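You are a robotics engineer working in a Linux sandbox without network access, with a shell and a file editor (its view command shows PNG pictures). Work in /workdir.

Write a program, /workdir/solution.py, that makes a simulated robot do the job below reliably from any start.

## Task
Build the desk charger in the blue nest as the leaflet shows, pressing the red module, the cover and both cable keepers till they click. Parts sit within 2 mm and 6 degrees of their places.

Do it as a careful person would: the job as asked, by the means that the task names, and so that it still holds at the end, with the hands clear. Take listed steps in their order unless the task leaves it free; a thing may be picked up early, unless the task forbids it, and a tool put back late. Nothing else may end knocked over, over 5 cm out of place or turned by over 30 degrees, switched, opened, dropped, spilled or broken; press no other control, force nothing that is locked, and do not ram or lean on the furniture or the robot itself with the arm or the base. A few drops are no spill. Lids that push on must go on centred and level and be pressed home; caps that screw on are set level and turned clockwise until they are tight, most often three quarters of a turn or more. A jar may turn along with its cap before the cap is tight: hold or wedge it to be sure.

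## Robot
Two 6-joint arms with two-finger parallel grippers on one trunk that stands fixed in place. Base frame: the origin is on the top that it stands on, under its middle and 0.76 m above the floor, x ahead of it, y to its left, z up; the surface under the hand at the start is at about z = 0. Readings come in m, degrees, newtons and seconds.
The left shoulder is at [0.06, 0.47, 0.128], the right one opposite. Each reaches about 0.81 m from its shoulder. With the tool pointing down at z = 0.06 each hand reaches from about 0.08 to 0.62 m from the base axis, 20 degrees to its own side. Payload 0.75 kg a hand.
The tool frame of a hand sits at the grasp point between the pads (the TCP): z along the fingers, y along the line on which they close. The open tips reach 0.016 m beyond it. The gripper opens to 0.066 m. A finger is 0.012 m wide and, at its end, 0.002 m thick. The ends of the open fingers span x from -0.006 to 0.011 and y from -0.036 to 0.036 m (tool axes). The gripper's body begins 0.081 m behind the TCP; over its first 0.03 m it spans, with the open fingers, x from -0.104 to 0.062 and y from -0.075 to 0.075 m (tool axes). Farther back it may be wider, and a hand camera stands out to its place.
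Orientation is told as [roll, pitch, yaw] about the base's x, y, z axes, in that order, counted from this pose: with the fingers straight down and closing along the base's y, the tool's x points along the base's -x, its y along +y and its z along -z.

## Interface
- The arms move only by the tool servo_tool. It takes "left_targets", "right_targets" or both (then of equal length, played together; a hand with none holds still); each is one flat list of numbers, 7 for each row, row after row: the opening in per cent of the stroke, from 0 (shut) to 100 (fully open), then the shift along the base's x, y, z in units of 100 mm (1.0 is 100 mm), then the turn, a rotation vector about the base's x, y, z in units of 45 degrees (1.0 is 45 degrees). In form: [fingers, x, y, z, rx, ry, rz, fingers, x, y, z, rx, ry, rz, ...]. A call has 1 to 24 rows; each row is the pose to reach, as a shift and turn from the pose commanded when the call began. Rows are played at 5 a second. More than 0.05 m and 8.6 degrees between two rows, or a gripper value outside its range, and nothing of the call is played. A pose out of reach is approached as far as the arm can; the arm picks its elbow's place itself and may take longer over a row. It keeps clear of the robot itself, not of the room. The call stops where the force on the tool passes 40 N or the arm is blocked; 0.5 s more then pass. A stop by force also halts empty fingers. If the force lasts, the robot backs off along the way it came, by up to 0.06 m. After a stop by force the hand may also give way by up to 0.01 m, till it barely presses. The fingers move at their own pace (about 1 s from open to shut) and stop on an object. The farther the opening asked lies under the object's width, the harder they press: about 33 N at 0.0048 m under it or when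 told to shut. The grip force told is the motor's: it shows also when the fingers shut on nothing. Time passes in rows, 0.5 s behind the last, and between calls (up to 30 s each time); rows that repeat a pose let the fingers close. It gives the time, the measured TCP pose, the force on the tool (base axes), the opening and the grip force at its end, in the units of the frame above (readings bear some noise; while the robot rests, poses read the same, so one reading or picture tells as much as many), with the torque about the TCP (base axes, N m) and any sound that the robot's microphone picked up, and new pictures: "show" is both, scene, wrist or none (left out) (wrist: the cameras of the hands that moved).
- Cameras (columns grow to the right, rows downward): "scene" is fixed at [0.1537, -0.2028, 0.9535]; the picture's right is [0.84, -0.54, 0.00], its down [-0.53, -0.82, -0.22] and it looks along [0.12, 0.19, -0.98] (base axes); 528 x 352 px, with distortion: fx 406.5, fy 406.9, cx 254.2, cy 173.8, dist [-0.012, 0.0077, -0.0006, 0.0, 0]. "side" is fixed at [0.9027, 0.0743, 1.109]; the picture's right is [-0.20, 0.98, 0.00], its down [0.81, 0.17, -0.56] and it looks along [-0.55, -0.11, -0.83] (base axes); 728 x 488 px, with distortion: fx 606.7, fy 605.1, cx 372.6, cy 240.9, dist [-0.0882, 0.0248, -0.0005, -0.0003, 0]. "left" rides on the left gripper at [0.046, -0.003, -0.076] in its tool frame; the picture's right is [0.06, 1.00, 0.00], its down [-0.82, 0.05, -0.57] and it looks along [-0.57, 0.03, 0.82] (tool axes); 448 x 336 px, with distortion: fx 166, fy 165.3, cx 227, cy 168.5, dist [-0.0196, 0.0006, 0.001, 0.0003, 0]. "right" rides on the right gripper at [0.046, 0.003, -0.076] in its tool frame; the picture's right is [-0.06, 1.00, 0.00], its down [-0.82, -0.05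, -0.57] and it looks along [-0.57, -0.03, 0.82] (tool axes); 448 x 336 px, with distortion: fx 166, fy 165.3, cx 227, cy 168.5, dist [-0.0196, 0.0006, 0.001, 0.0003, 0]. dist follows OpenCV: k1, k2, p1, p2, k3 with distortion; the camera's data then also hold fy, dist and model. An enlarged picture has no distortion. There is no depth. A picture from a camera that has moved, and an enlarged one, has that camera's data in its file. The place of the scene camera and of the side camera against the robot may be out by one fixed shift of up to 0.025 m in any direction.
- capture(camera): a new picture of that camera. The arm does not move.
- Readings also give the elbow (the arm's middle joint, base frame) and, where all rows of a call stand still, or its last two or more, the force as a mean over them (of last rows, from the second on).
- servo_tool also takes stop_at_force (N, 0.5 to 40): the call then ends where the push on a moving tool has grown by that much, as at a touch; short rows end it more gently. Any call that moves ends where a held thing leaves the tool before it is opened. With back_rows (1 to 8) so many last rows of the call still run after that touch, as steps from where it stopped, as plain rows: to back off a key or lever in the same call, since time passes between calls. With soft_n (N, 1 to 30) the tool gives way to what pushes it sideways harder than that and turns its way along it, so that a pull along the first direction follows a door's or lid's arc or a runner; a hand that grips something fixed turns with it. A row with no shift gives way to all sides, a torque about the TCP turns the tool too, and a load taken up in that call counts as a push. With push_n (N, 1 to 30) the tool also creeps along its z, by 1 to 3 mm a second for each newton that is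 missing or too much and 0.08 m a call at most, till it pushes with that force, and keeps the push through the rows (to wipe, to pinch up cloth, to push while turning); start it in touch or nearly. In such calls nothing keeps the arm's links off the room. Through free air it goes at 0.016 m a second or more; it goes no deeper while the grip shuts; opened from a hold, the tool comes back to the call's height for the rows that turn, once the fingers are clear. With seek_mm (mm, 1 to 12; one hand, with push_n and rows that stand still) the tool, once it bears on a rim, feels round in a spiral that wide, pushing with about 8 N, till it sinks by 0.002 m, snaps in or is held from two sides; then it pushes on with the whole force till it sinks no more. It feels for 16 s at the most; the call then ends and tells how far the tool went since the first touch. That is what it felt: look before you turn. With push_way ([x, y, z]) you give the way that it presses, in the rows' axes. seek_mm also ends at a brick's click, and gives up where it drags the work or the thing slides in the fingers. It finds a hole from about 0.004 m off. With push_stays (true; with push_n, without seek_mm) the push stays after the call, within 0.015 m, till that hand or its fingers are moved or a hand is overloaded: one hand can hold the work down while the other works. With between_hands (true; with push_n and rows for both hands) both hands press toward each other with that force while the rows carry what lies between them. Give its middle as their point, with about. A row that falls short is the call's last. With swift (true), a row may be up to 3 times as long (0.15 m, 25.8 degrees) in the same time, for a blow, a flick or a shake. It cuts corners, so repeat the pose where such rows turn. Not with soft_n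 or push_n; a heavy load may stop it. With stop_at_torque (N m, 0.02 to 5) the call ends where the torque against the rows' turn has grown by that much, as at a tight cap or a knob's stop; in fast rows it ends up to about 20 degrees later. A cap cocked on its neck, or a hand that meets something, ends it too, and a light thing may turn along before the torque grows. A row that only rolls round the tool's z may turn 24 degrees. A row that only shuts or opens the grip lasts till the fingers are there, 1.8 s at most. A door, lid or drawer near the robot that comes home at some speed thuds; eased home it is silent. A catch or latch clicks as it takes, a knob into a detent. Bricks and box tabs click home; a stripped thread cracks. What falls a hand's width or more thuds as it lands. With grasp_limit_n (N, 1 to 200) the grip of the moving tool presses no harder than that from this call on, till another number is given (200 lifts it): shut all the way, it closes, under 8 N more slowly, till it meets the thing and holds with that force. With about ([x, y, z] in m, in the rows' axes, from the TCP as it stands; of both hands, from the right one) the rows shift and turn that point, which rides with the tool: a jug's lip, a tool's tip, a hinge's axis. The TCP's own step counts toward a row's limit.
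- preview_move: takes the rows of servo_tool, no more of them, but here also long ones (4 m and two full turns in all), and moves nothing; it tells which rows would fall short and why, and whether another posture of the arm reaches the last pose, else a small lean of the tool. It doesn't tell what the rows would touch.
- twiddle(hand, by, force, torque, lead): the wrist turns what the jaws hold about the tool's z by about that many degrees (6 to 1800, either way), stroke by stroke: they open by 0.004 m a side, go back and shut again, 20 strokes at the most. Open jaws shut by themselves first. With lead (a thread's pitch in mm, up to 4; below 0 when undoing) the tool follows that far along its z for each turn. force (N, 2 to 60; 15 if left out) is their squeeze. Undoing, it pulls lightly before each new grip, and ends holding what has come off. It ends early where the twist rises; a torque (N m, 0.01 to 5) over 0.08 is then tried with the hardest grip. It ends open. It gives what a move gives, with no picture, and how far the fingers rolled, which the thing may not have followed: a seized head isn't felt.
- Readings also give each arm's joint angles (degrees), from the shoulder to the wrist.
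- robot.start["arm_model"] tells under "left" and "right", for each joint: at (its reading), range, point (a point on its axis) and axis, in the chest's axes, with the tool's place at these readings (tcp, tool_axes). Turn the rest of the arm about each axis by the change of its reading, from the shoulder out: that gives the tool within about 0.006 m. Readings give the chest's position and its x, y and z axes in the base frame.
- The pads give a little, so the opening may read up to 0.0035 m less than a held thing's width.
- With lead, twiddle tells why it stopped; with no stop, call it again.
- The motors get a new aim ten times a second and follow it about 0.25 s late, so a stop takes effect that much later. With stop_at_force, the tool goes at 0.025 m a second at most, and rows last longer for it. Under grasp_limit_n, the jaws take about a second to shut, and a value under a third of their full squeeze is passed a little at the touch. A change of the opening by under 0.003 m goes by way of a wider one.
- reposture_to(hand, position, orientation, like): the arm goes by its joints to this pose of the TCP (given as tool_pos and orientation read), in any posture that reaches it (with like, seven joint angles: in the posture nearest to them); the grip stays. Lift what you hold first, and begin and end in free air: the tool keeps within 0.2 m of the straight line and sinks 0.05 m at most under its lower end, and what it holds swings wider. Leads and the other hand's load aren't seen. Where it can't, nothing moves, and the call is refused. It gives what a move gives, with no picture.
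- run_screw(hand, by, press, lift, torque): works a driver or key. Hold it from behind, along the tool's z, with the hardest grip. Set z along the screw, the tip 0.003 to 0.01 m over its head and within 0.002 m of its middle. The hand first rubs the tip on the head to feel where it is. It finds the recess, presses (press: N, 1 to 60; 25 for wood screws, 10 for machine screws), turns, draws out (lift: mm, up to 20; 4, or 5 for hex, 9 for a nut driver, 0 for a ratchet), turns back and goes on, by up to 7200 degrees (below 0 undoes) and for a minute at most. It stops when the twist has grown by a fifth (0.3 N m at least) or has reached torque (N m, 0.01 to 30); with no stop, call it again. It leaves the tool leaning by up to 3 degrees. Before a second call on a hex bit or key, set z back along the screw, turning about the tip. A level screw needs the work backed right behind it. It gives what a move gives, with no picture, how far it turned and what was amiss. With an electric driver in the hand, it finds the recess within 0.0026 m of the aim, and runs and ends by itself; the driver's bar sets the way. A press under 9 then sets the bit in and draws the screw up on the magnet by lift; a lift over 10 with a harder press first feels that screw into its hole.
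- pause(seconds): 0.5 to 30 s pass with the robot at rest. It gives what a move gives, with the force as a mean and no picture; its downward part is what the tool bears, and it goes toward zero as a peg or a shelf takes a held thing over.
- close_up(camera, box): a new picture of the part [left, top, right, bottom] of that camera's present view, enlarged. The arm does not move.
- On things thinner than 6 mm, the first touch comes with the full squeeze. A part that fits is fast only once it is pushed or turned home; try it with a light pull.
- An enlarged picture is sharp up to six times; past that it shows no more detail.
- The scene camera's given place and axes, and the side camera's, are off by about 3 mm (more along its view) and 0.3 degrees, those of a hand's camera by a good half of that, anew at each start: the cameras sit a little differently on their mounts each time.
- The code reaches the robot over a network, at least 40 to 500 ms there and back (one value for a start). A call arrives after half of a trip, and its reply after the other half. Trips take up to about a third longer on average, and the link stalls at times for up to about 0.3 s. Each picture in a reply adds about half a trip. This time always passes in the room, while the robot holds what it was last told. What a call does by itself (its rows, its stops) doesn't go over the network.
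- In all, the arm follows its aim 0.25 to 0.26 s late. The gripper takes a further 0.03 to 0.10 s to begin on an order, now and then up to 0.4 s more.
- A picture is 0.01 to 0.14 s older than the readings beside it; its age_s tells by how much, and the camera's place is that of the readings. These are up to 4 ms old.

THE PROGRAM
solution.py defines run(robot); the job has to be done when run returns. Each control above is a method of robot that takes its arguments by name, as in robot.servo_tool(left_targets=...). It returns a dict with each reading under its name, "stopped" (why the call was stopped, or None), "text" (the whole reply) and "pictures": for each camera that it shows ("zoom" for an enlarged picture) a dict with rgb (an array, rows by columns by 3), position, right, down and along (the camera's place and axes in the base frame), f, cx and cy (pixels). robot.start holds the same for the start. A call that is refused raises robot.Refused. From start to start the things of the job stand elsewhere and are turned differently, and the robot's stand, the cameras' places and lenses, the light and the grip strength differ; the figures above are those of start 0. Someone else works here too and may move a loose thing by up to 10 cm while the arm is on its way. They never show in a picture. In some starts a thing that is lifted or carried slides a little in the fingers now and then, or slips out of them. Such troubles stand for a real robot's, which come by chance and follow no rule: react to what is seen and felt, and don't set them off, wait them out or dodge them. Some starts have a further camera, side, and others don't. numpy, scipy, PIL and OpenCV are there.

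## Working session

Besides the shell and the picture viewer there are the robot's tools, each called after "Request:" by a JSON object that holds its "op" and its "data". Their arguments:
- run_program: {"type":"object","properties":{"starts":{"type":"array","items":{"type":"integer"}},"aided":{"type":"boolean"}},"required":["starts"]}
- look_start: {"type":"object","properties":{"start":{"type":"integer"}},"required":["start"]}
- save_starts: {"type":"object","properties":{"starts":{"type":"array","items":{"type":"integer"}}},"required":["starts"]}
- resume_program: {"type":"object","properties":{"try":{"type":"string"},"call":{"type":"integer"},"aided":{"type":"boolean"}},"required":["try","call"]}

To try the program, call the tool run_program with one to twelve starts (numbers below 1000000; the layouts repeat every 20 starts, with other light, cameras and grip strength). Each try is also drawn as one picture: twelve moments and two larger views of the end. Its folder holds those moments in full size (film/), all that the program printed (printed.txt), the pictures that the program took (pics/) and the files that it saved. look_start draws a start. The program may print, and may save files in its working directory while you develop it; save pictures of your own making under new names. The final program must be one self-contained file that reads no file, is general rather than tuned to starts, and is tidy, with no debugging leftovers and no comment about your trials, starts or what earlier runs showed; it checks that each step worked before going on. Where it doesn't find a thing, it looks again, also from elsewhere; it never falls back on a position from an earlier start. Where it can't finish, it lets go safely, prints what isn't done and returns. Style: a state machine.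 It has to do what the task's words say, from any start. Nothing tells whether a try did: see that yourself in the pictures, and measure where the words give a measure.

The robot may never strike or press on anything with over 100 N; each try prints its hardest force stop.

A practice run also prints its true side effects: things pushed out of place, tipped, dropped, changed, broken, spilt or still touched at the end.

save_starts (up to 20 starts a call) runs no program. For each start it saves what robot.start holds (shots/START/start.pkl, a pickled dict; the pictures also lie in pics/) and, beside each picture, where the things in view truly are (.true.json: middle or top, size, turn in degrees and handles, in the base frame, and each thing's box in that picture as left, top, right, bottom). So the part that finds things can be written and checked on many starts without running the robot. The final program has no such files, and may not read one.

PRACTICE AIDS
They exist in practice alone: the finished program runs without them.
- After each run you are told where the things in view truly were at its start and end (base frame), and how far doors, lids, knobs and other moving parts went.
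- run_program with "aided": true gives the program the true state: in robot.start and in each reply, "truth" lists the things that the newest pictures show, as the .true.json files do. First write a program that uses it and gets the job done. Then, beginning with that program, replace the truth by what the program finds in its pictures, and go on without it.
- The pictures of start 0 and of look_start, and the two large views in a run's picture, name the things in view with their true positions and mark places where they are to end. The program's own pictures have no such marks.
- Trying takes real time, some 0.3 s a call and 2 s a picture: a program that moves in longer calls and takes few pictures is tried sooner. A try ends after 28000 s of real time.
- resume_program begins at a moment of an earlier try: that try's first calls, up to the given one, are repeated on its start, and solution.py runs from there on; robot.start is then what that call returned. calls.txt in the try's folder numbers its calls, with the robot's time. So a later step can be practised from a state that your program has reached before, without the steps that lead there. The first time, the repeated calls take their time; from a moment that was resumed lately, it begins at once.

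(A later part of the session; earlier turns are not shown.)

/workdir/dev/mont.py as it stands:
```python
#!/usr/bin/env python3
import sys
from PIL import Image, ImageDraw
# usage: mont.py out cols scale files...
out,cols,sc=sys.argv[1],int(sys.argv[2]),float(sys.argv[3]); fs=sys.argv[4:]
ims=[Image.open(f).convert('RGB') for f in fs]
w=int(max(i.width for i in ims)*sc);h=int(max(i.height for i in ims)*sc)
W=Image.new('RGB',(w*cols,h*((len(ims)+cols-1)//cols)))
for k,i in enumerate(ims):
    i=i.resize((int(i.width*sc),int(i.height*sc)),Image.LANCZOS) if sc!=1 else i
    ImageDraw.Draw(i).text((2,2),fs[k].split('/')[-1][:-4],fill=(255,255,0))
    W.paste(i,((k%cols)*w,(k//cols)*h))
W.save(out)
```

```bash
cd /workdir; python dev/mont.py pics/m.png 3 1.0 runs/007_start14/tile[0-5].png; cat dev/cal.py | head -60
```

```text
exec(open('/workdir/dev/base0.py').read())
exec(open('/workdir/dev/tune.py').read())
def mount(side):
    s=1 if side=='left' else -1
    r=unit(np.array([0.0595*s,0.9982,0])); a=unit(np.array([-0.5745,0.0343*s,0.8178])); r=unit(r-a*(a@r))
    return pose(np.c_[r,np.cross(a,r),a],[46.4,-2.8*s,-75.7])
CAL={0:([0.083,0.263,-0.371,-1.038,0.523,-2.541,2.121,-0.968,-1.725,-0.111,-0.012,0.012,0.037,0.046],[0.458,-0.699,0.087,0.37,-1.168,-2.19,0.57,-0.436,-1.714,-0.16,0.115,-0.001,0.483,-0.112]),
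14:([1.201,1.011,-0.504,-4.77,0.777,0.313,-2.924,0.031,-1.733,-0.074,0.105,0,-0.044,-0.17],[0.282,0.6,-0.257,-0.628,0.143,-0.118,-2.391,-1.724,-2.334,0.071,0.284,0.008,-0.29,-0.26]),
3:([-0.703,-0.795,0.247,2.358,0.104,-0.085,-0.885,-0.608,0.67,0.223,0.074,0.005,0.109,-0.015],[-0.333,-0.295,-0.004,0.589,0.235,-5.24,0.164,1.357,-1.331,0.059,0.193,-0.015,-0.027,0.348]),
8:([-0.507,-0.401,0.017,-0.032,1.508,-1.888,-1.223,0.459,1.412,-0.057,0.113,0.001,0.192,-0.121],[0.105,-0.502,0.221,0.27,-0.328,3.392,0.614,1.129,-1.793,-0.18,0.313,-0.003,0.025,-0.011])}
def cal(st,side): return np.array(CAL[st][side=='right'])
K=[0,1,3,4,5,6]
def true(st,side,T):
    q=ik(side,T[:3,3]/1000,T[:3,:3]); y=cal(st,side); qq=q.copy(); qq[K]+=y[:6]
    r1=L1*np.sin(np.radians(q[1])+A0); r2=L2*np.sin(np.radians(q[1]+q[3]))
    qq[1]+=y[12]*(r1+r2*0.7)/0.4; qq[3]+=y[13]*r2/0.3
    p,R=fk(side,qq); return pose(R,p*1000)
def st_of(e): return int(e['run'].split('start')[1])
def tmount(e): return nudged(mount(e['side']),cal(st_of(e),e['side'])[6:12])
def tcam(e): return true(st_of(e),e['side'],camera_pose(e['cam'])@inv(mount(e['side'])))@tmount(e)
NAMES={'nest':['assembly_nest'],'housing':['lower_housing'],'cover':['top_cover'],'board':['main_board'],'port':['blue_port','orange_port'],'inlet':['mains_inlet'],'cooler':['cooling'],'guide':['light_guide'],'module':['control_module'],'keeper':['cable_keeper']}
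def gather(name,runs='007*'):
    m=build(name); data=[]; P,M=build('fingerP'),build('fingerM')
    for e in logs(runs):
        if not any(e['name'].startswith(n) for n in NAMES[name]): continue
        C=tcam(e); tool=C@inv(tmount(e)); t=e['truth']
        v=View(pic_of(e),C,[(P,tool@shift(0,e['w']*500,0)),(M,tool@shift(0,-e['w']*500,0))]); v.e=e
        c=np.array(t['centre'])*1000; up=t.get('tilt',0)<45
        tl=t.get('tilt',0)
        Rs=[rot(rot(Z*a)@X*tl)@rot(Z*(t['yaw']+y)) for y in (0,) for a in (range(0,360,15) if tl>3 else [0])] if up else [rot(Z*y)@rot(a*90) for a in (X,Y,-Y) for y in range(0,360,10)]
        Ts=[pose(R,c-R@m.middle) for R in Rs]
        M_=Matcher(v,90/(v.f*m.size/v.project(c)[1]))
        cs=sorted([M_.best(m,T,35) for T in Ts],key=lambda x:-x[0])[:4]
        h=np.diag([.1,.1,.4,4,4,.1]) if tl<3 else np.diag([.1,.1,.4,.1,.1,.02])
        T,s,_=max([fit(m,T,[v],(9,6,4,2.5,1.6,1.0),prior=(T,h)) for _,T in cs],key=lambda x:x[1])
        data.append([v,T,h]); print(e['run'][9:],e['name'],tl,'%.2f'%s,(apply(T,m.middle)-c).round(1),round((yaw_of(T)-t['yaw'])%360),round(tilt_of(T),1),end=' | ')
    print()
    return data
```

View /workdir/pics/m.png

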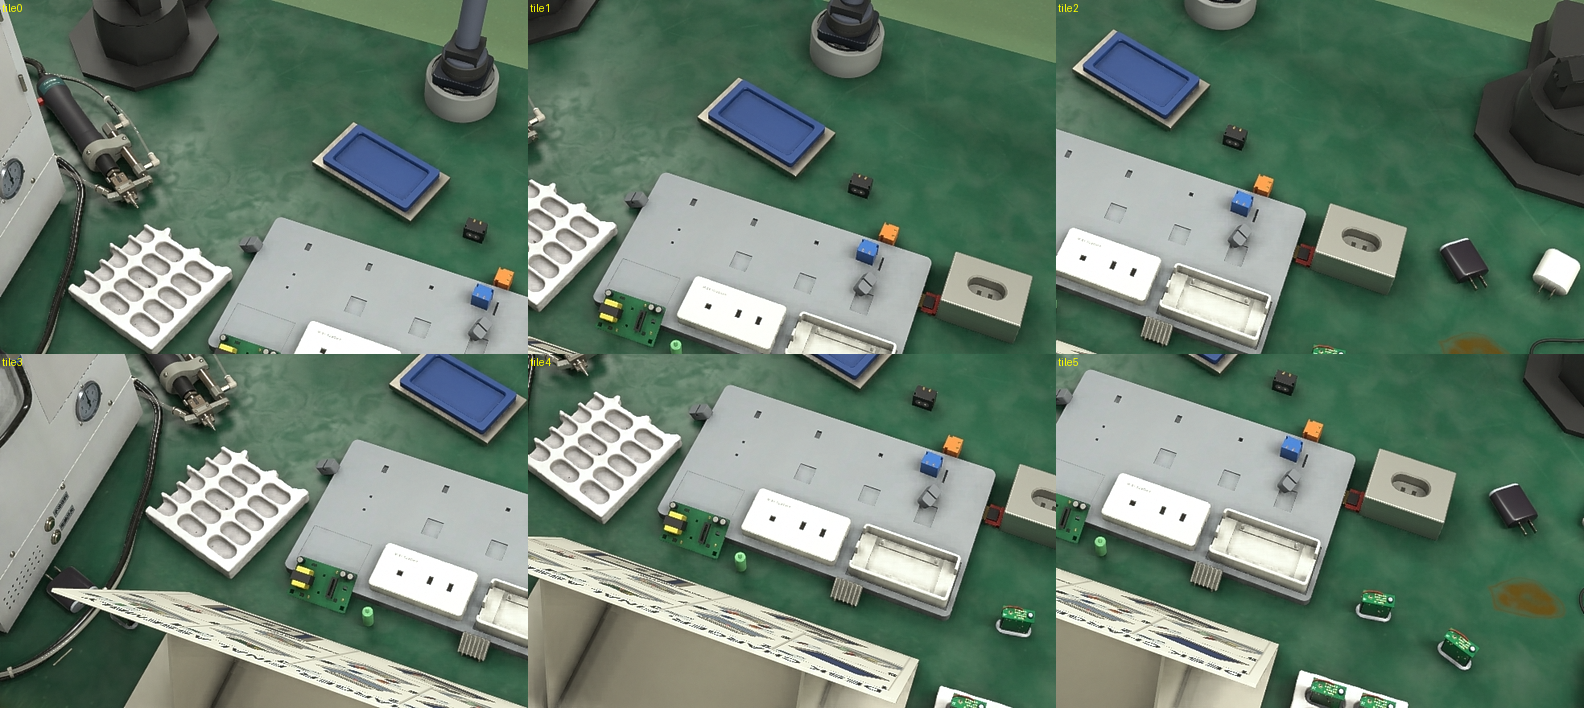

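```bash
cd /workdir; cat dev/e5.py dev/e6.py | cut -c1-200; head -c 2500 runs/012_start3/printed.txt
```

```text
from PIL import Image
LOG=[]
def keep(name,a,b,pic):
    Image.fromarray(pic['rgb']).save(name+'.png')
    e=dict(name=name,cam={k:v for k,v in pic.items() if k!='rgb'})
    e.update(side=a.side,q=a.q.copy(),p=a.p.copy(),R=a.R.copy(),w=a.r[a.side+'_grip_width'],bp=b.p.copy(),bR=b.R.copy(),bw=b.r[b.side+'_grip_width'])
    LOG.append(e)
def box(uv,k):
    W,H=448,336; w,h=W/k,H/k
    l=min(max(uv[0]-w/2,0),W-w); t=min(max(uv[1]-h/2,0),H-h)
    return [float(l),float(t),float(l+w),float(t+h)]
def run(robot):
    a=Arm(robot,'left'); b=Arm(robot,'right')
    print({k:v for k,v in robot.start['pictures']['left'].items() if k!='rgb'}); print(robot.start['arm_model']); print(robot.start.keys())
    jmove(a,*fk('left',ik('left',np.array([0.33,0.3,0.25]),rpy(0,0,-30))))
    c=np.array([0.30,-0.10,0.16])
    jmove(b,c,rpy(0,0,90))
    R=Rz(np.radians(-90))@Ry(np.radians(-55))@R0
    p=c+[0,0.20,0.03]-R@CAM['left']
    print(ik('left',p,R)); jmove(a,p,R)
    for yaw,g in ((90,100),(90,30),(45,100),(0,100),(-45,100),(-90,100),(-90,0),(135,100),(180,100),(180,30)):
        jmove(b,c,rpy(0,0,yaw)); b.move(b.cp,g=g,hold=5); a.read(b.r)
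        keep(f'g{yaw}_{g}_w',a,b,robot.close_up(camera='left',box=box((224,168),1.3))['pictures']['zoom'])
        keep(f'g{yaw}_{g}',a,b,robot.close_up(camera='left',box=box((224,160),3.6))['pictures']['zoom'])
    pickle.dump(LOG,open('log.pkl','wb'))
def qrows(a,qs,**kw):
    P=[fk(a.side,q) for q in qs]
    rws=[[a.g,*((x-a.cp)*10),*(np.degrees(rv(y@a.cR.T))/45)] for x,y in P]
    r=a.robot.servo_tool(**{a.side+'_targets':[float(x) for row in rws for x in row]},**kw)
    a.cp,a.cR=P[-1]; a.read(r); return r
def run(robot):
    T=robot.start['truth']; nest=[t for t in T if t['name']=='assembly nest'][0]
    side='left' if nest['centre'][1]>0 else 'right'; other='left' if side=='right' else 'right'
    b=Arm(robot,other); jmove(b,*fk(other,ik(other,b.p+[0,0.1 if other=='left' else -0.1,0.05],b.R)))
    a=Arm(robot,side)
    c=np.array(nest['centre']); s=1 if side=='right' else -1
    P=np.array([c[0],c[1],0.14]); 
    r=robot.reposture_to(hand=side,position=[float(x) for x in P],orientation=[0,0,s*60.])
    a.read(r); a.cp=P.copy(); a.cR=rpy(0,0,s*60)
    q0=ik(side,a.cp,a.cR); E=np.eye(7)
    D=np.array([.33,.68,0,.52,.15,.25,.3])
    # find centre
    qrows(a,[q0+D*1,q0+D*2,q0+D*2,q0+D*2]); up=ik(side,a.cp,a.cR)-ik(side,a.p,a.R)
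    qrows(a,[q0+D,q0,q0-D,q0-D*2,q0-D*2,q0-D*2]); dn=ik(side,a.cp,a.cR)-ik(side,a.p,a.R)
    o=(up+dn)/2; print('o',o,'D',(up-dn)/2)
    q0=ik(side,a.p,a.R)+o; qrows(a,[q0]); p0=a.p.copy()
    h=np.radians(s*a.q[0]); H=Rz(h)
    for j,st in ((5,0.05),(4,0.05)):
        out=[]
        for k in list(range(1,14))+list(range(12,-14,-1))+[0]:
            qrows(a,[q0+E[j]*st*k]); out.append((k,*np.round(H.T@(a.p-p0)*1000,1)))
        print('joint',j,' '.join('%d:%.1f,%.1f,%.1f'%x for x in out))
    rng=np.random.default_rng(0)
    for i in range(10):
        p=a.p+rng.normal(0,0.0008,3); out=[]
        for it in range(4):
            q=ik(side,a.p,a.R); J=np.array([(fk(side,q+E[j]*0.01)[0]-fk(side,q)[0])[:2]/0.01 for j in (4,5)]).T
            d=np.zeros(7); d[4:6]=np.linalg.solve(J,(p-a.p)[:2])
            if it: o+=0.6*d
            k=np.clip(d/0.02,-1,1)*0.9
            qc=q0.copy(); qc[4:6]=(q+d+o)[4:6]
            qrows(a,[qc+D*k]*2+[qc]); out.append(np.round(H.T@(a.p-p)*1000,1)[:2])
        print(*out)
o [ 0.0776 -0.8274  0.     -0.5514  0.0074 -0.0139 -0.015 ] D [0.2523 0.8584 0.     0.0676 0.0102 0.2385 0.2766]
joint 5 1:-1.0,-0.5,0.2 2:-1.0,-0.5,0.3 3:-1.4,-0.5,0.4 4:-1.3,-0.5,0.4 5:-1.3,-0.5,0.4 6:-1.2,-0.5,0.4 7:-1.3,-0.5,0.5 8:-1.3,-0.5,0.5 9:-1.3,-0.5,0.5 10:-1.2,-0.5,0.5 11:-2.4,-0.7,0.5 12:-2.4,-0.7,0.6 13:-2.2,-0.8,0.5 12:-2.2,-0.7,0.5 11:-2.3,-0.7,0.4 10:-2.9,-0.8,0.5 9:-2.7,-0.7,0.8 8:-2.7,-0.7,0.9 7:-2.5,-0.8,1.0 6:-2.3,-0.6,0.7 5:-2.3,-0.6,0.8 4:-1.9,-0.6,0.8 3:-0.9,-0.3,0.8 2:-0.9,-0.3,0.9 1:-0.8,-0.2,0.9 0:-0.8,-0.2,0.9 -1:-0.8,-0.2,1.0 -2:-0.7,-0.2,1.0 -3:-0.2,0.3,1.2 -4:-0.2,0.3,1.3 -5:-0.1,0.2,1.3 -6:0.9,-0.5,1.1 -7:1.1,-0.7,1.1 -8:1.2,-0.7,1.1 -9:1.2,-0.7,1.2 -10:2.7,-0.1,1.0 -11:2.7,-0.1,0.9 -12:2.6,-0.2,0.9 -13:2.5,-0.1,0.8 0:0.8,-0.3,1.1
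joint 4 1:0.7,-0.2,1.0 2:0.1,0.2,0.9 3:0.1,0.2,0.9 4:0.1,0.3,0.9 5:-0.6,0.9,1.0 6:-0.5,0.9,1.0 7:-0.5,0.9,1.0 8:-0.4,0.9,1.0 9:-0.4,1.0,1.0 10:-0.4,1.0,1.0 11:-0.4,1.0,0.9 12:-0.4,1.4,0.9 13:-0.4,1.4,0.9 12:-0.5,1.7,0.9 11:-0.4,1.8,0.9 10:-0.4,1.8,0.9 9:-0.3,1.8,0.9 8:-0.3,1.8,0.9 7:-0.3,1.8,0.9 6:-0.3,1.8,0.9 5:-0.5,1.8,0.9 4:-0.5,1.8,0.9 3:-0.4,1.8,0.9 2:-0.4,1.8,0.9 1:0.8,0.9,0.9 0:0.8,0.9,0.8 -1:0.7,0.8,0.8 -2:0.7,0.8,0.8 -3:0.6,0.8,0.7 -4:0.6,0.8,0.8 -5:0.6,0.8,0.8 -6:0.6,0.8,0.8 -7:0.5,0.8,0.8 -8:0.5,0.7,0.8 -9:0.5,0.7,0.8 -10:0.4,0.7,0.8 -11:1.5,-0.2,1.0 -12:1.2,-0.5,1.0 -13:0.7,-0.4,0.7 0:-0.2,0.0,0.9
[0.4 0.1] [-0.4 -0.3] [0.9 0.1] [0.2 0.3]
[ 0.2 -0.2] [-1.6  0.4] [ 0.5 -0.8] [ 0.5 -0.3]
[-0.2  0.1] [-0.1  0. ] [1.2 0.6] [-1.4  0. ]
[-1.7  0.2] [-0.5 -0.5] [ 0.3 -0.1] [-0.3  0.4]
[0.4 0.2] [ 0.2 -0.1] [0.  0.5] [-0.9  0.3]
[0.1 0.1] [ 0.1 -0.1] [ 0.1 -0.1] [ 0.1 -0.1]
[ 0.  -0.5] [0.4 0. ] [0.3 0. ] [0.4 0. ]
[-0.2  0.9] [0.1 0.3] [-1.   0.1] [ 0.9 -0.6]
[0.2 0.1] [-0.4 -0.4] [ 0.8 -0.1] [0.7 0.3]
[-0.1  0. ] [ 1.  -0.5] [-1.3  0.3] [0.  0.1]
```

```bash
cd /workdir; python - <<'E'
import pickle
for r in ('007_start0','007_start3'):
    print([(e['name'],e['w']) for e in pickle.load(open(f'runs/{r}/log.pkl','rb')) if e['name'].startswith('fing')])
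s=pickle.load(open('shots/0/start.pkl','rb')); print(s.keys()); p=s['pictures']['left']; print({k:v for k,v in p.items() if k!='rgb'})
E
tail -30 runs/013_start7/printed.txt | cut -c1-170 | head -12; head -5 runs/013_start7/calls.txt | cut -c1-200
```

```text
[('fing_left_100', 0.0661), ('fing_left_50', 0.0329), ('fing_left_0', 0.0001), ('fing_right_100', 0.0658), ('fing_right_50', 0.0329), ('fing_right_0', 0.0)]
[('fing_left_100', 0.0659), ('fing_left_50', 0.033), ('fing_left_0', 0.0), ('fing_right_100', 0.0659), ('fing_right_50', 0.0332), ('fing_right_0', 0.0)]
dict_keys(['stopped', 'text', 'clock', 'left_tool_pos', 'left_orientation', 'left_ft_force', 'left_ft_torque', 'left_grip_width', 'left_finger_force', 'left_joint angles', 'left_elbow', 'right_tool_pos', 'right_orientation', 'right_ft_force', 'right_ft_torque', 'right_grip_width', 'right_finger_force', 'right_joint angles', 'right_elbow', 'chest position', 'chest axes', 'pictures', 'arm_model'])
{'position': array([0.2412, 0.0103, 0.2889]), 'right': array([-0.0507,  0.9984,  0.0214]), 'down': array([0.8237, 0.0297, 0.5663]), 'along': array([ 0.5648,  0.0464, -0.8239]), 'f': 166.0, 'cx': 227.0, 'cy': 168.5, 'fy': 165.3, 'dist': array([-0.0196,  0.0006,  0.001 ,  0.0003,  0.    ]), 'model': 'radial', 'age_s': 0.054}
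 [-3.5 -3.5 -4.3 -3.4 -3.  -2.8 -2.7 -3.7 -4.7 -3.  -3.  -2.8 -3.  -2.1]]
1 [ 0.2 -0.   0.1] [ 0.01 -0.03  0.01 -0.02 -0.08  0.01] [ 71.1   2.7 104.2   0.   74.1  11.1] [-0.3, -2.7, -2.4]
2 [0.3 0.  0.3] [ 0.01 -0.02 -0.03 -0.02 -0.04  0.02] [ 71.1   2.7 104.2   0.   74.1  11.1] [-0.7, -2.5, -2.4]
3 [ 0.9 -0.2  0.6] [-0.01  0.01 -0.13 -0.04 -0.07 -0.  ] [ 71.1   2.7 104.2   0.   74.   11.1] [0.9, 1.2, -0.9]
4 [ 0.9 -0.1  0.6] [ 0.    0.   -0.13 -0.04 -0.07  0.01] [ 71.1   2.7 104.2   0.   74.   11.1] [0.9, 1.9, 0.4]
5 [ 0.9 -0.1  0.6] [ 0.01 -0.06 -0.05 -0.06 -0.19  0.03] [ 71.1   2.7 104.2   0.   74.   11.1] [1.5, 2.7, 0.7]
6 [ 0.9 -0.3  0.7] [ 0.03 -0.06 -0.07 -0.16 -0.15 -0.02] [ 71.1   2.7 104.1  -0.1  74.   11.1] [0.1, -2.1, -1.8]
7 [ 0.9 -0.3  0.7] [ 0.03 -0.06 -0.07 -0.16 -0.15  0.08] [ 71.2   2.7 104.1  -0.1  74.   11.2] [0.6, -0.7, -1.0]
8 [ 0.9 -0.3  0.8] [ 0.03 -0.06 -0.08 -0.16 -0.13  0.08] [ 71.2   2.7 104.1  -0.1  74.   11.2] [1.8, 3.2, 0.0]
9 [0.3 0.7 0.8] [ 0.06 -0.01 -0.15  0.1   0.14  0.13] [ 71.2   2.7 104.1   0.1  74.2  11.2] [-0.6, -2.7, -1.3]
10 [0.4 0.8 0.8] [ 0.07  0.01 -0.17  0.1   0.14  0.14] [ 71.2   2.7 104.1   0.1  74.2  11.2] [0.8, 1.2, -0.3]
11 [0.3 0.7 0.8] [ 0.06 -0.01 -0.15  0.1   0.14  0.13] [ 71.2   2.7 104.1   0.1  74.2  11.2] [-0.1, 0.5, 0.1]
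1 1.5 s servo_tool
2 3.1 s reposture_to
3 4.6 s servo_tool
4 6.3 s servo_tool
5 7.8 s servo_tool
```

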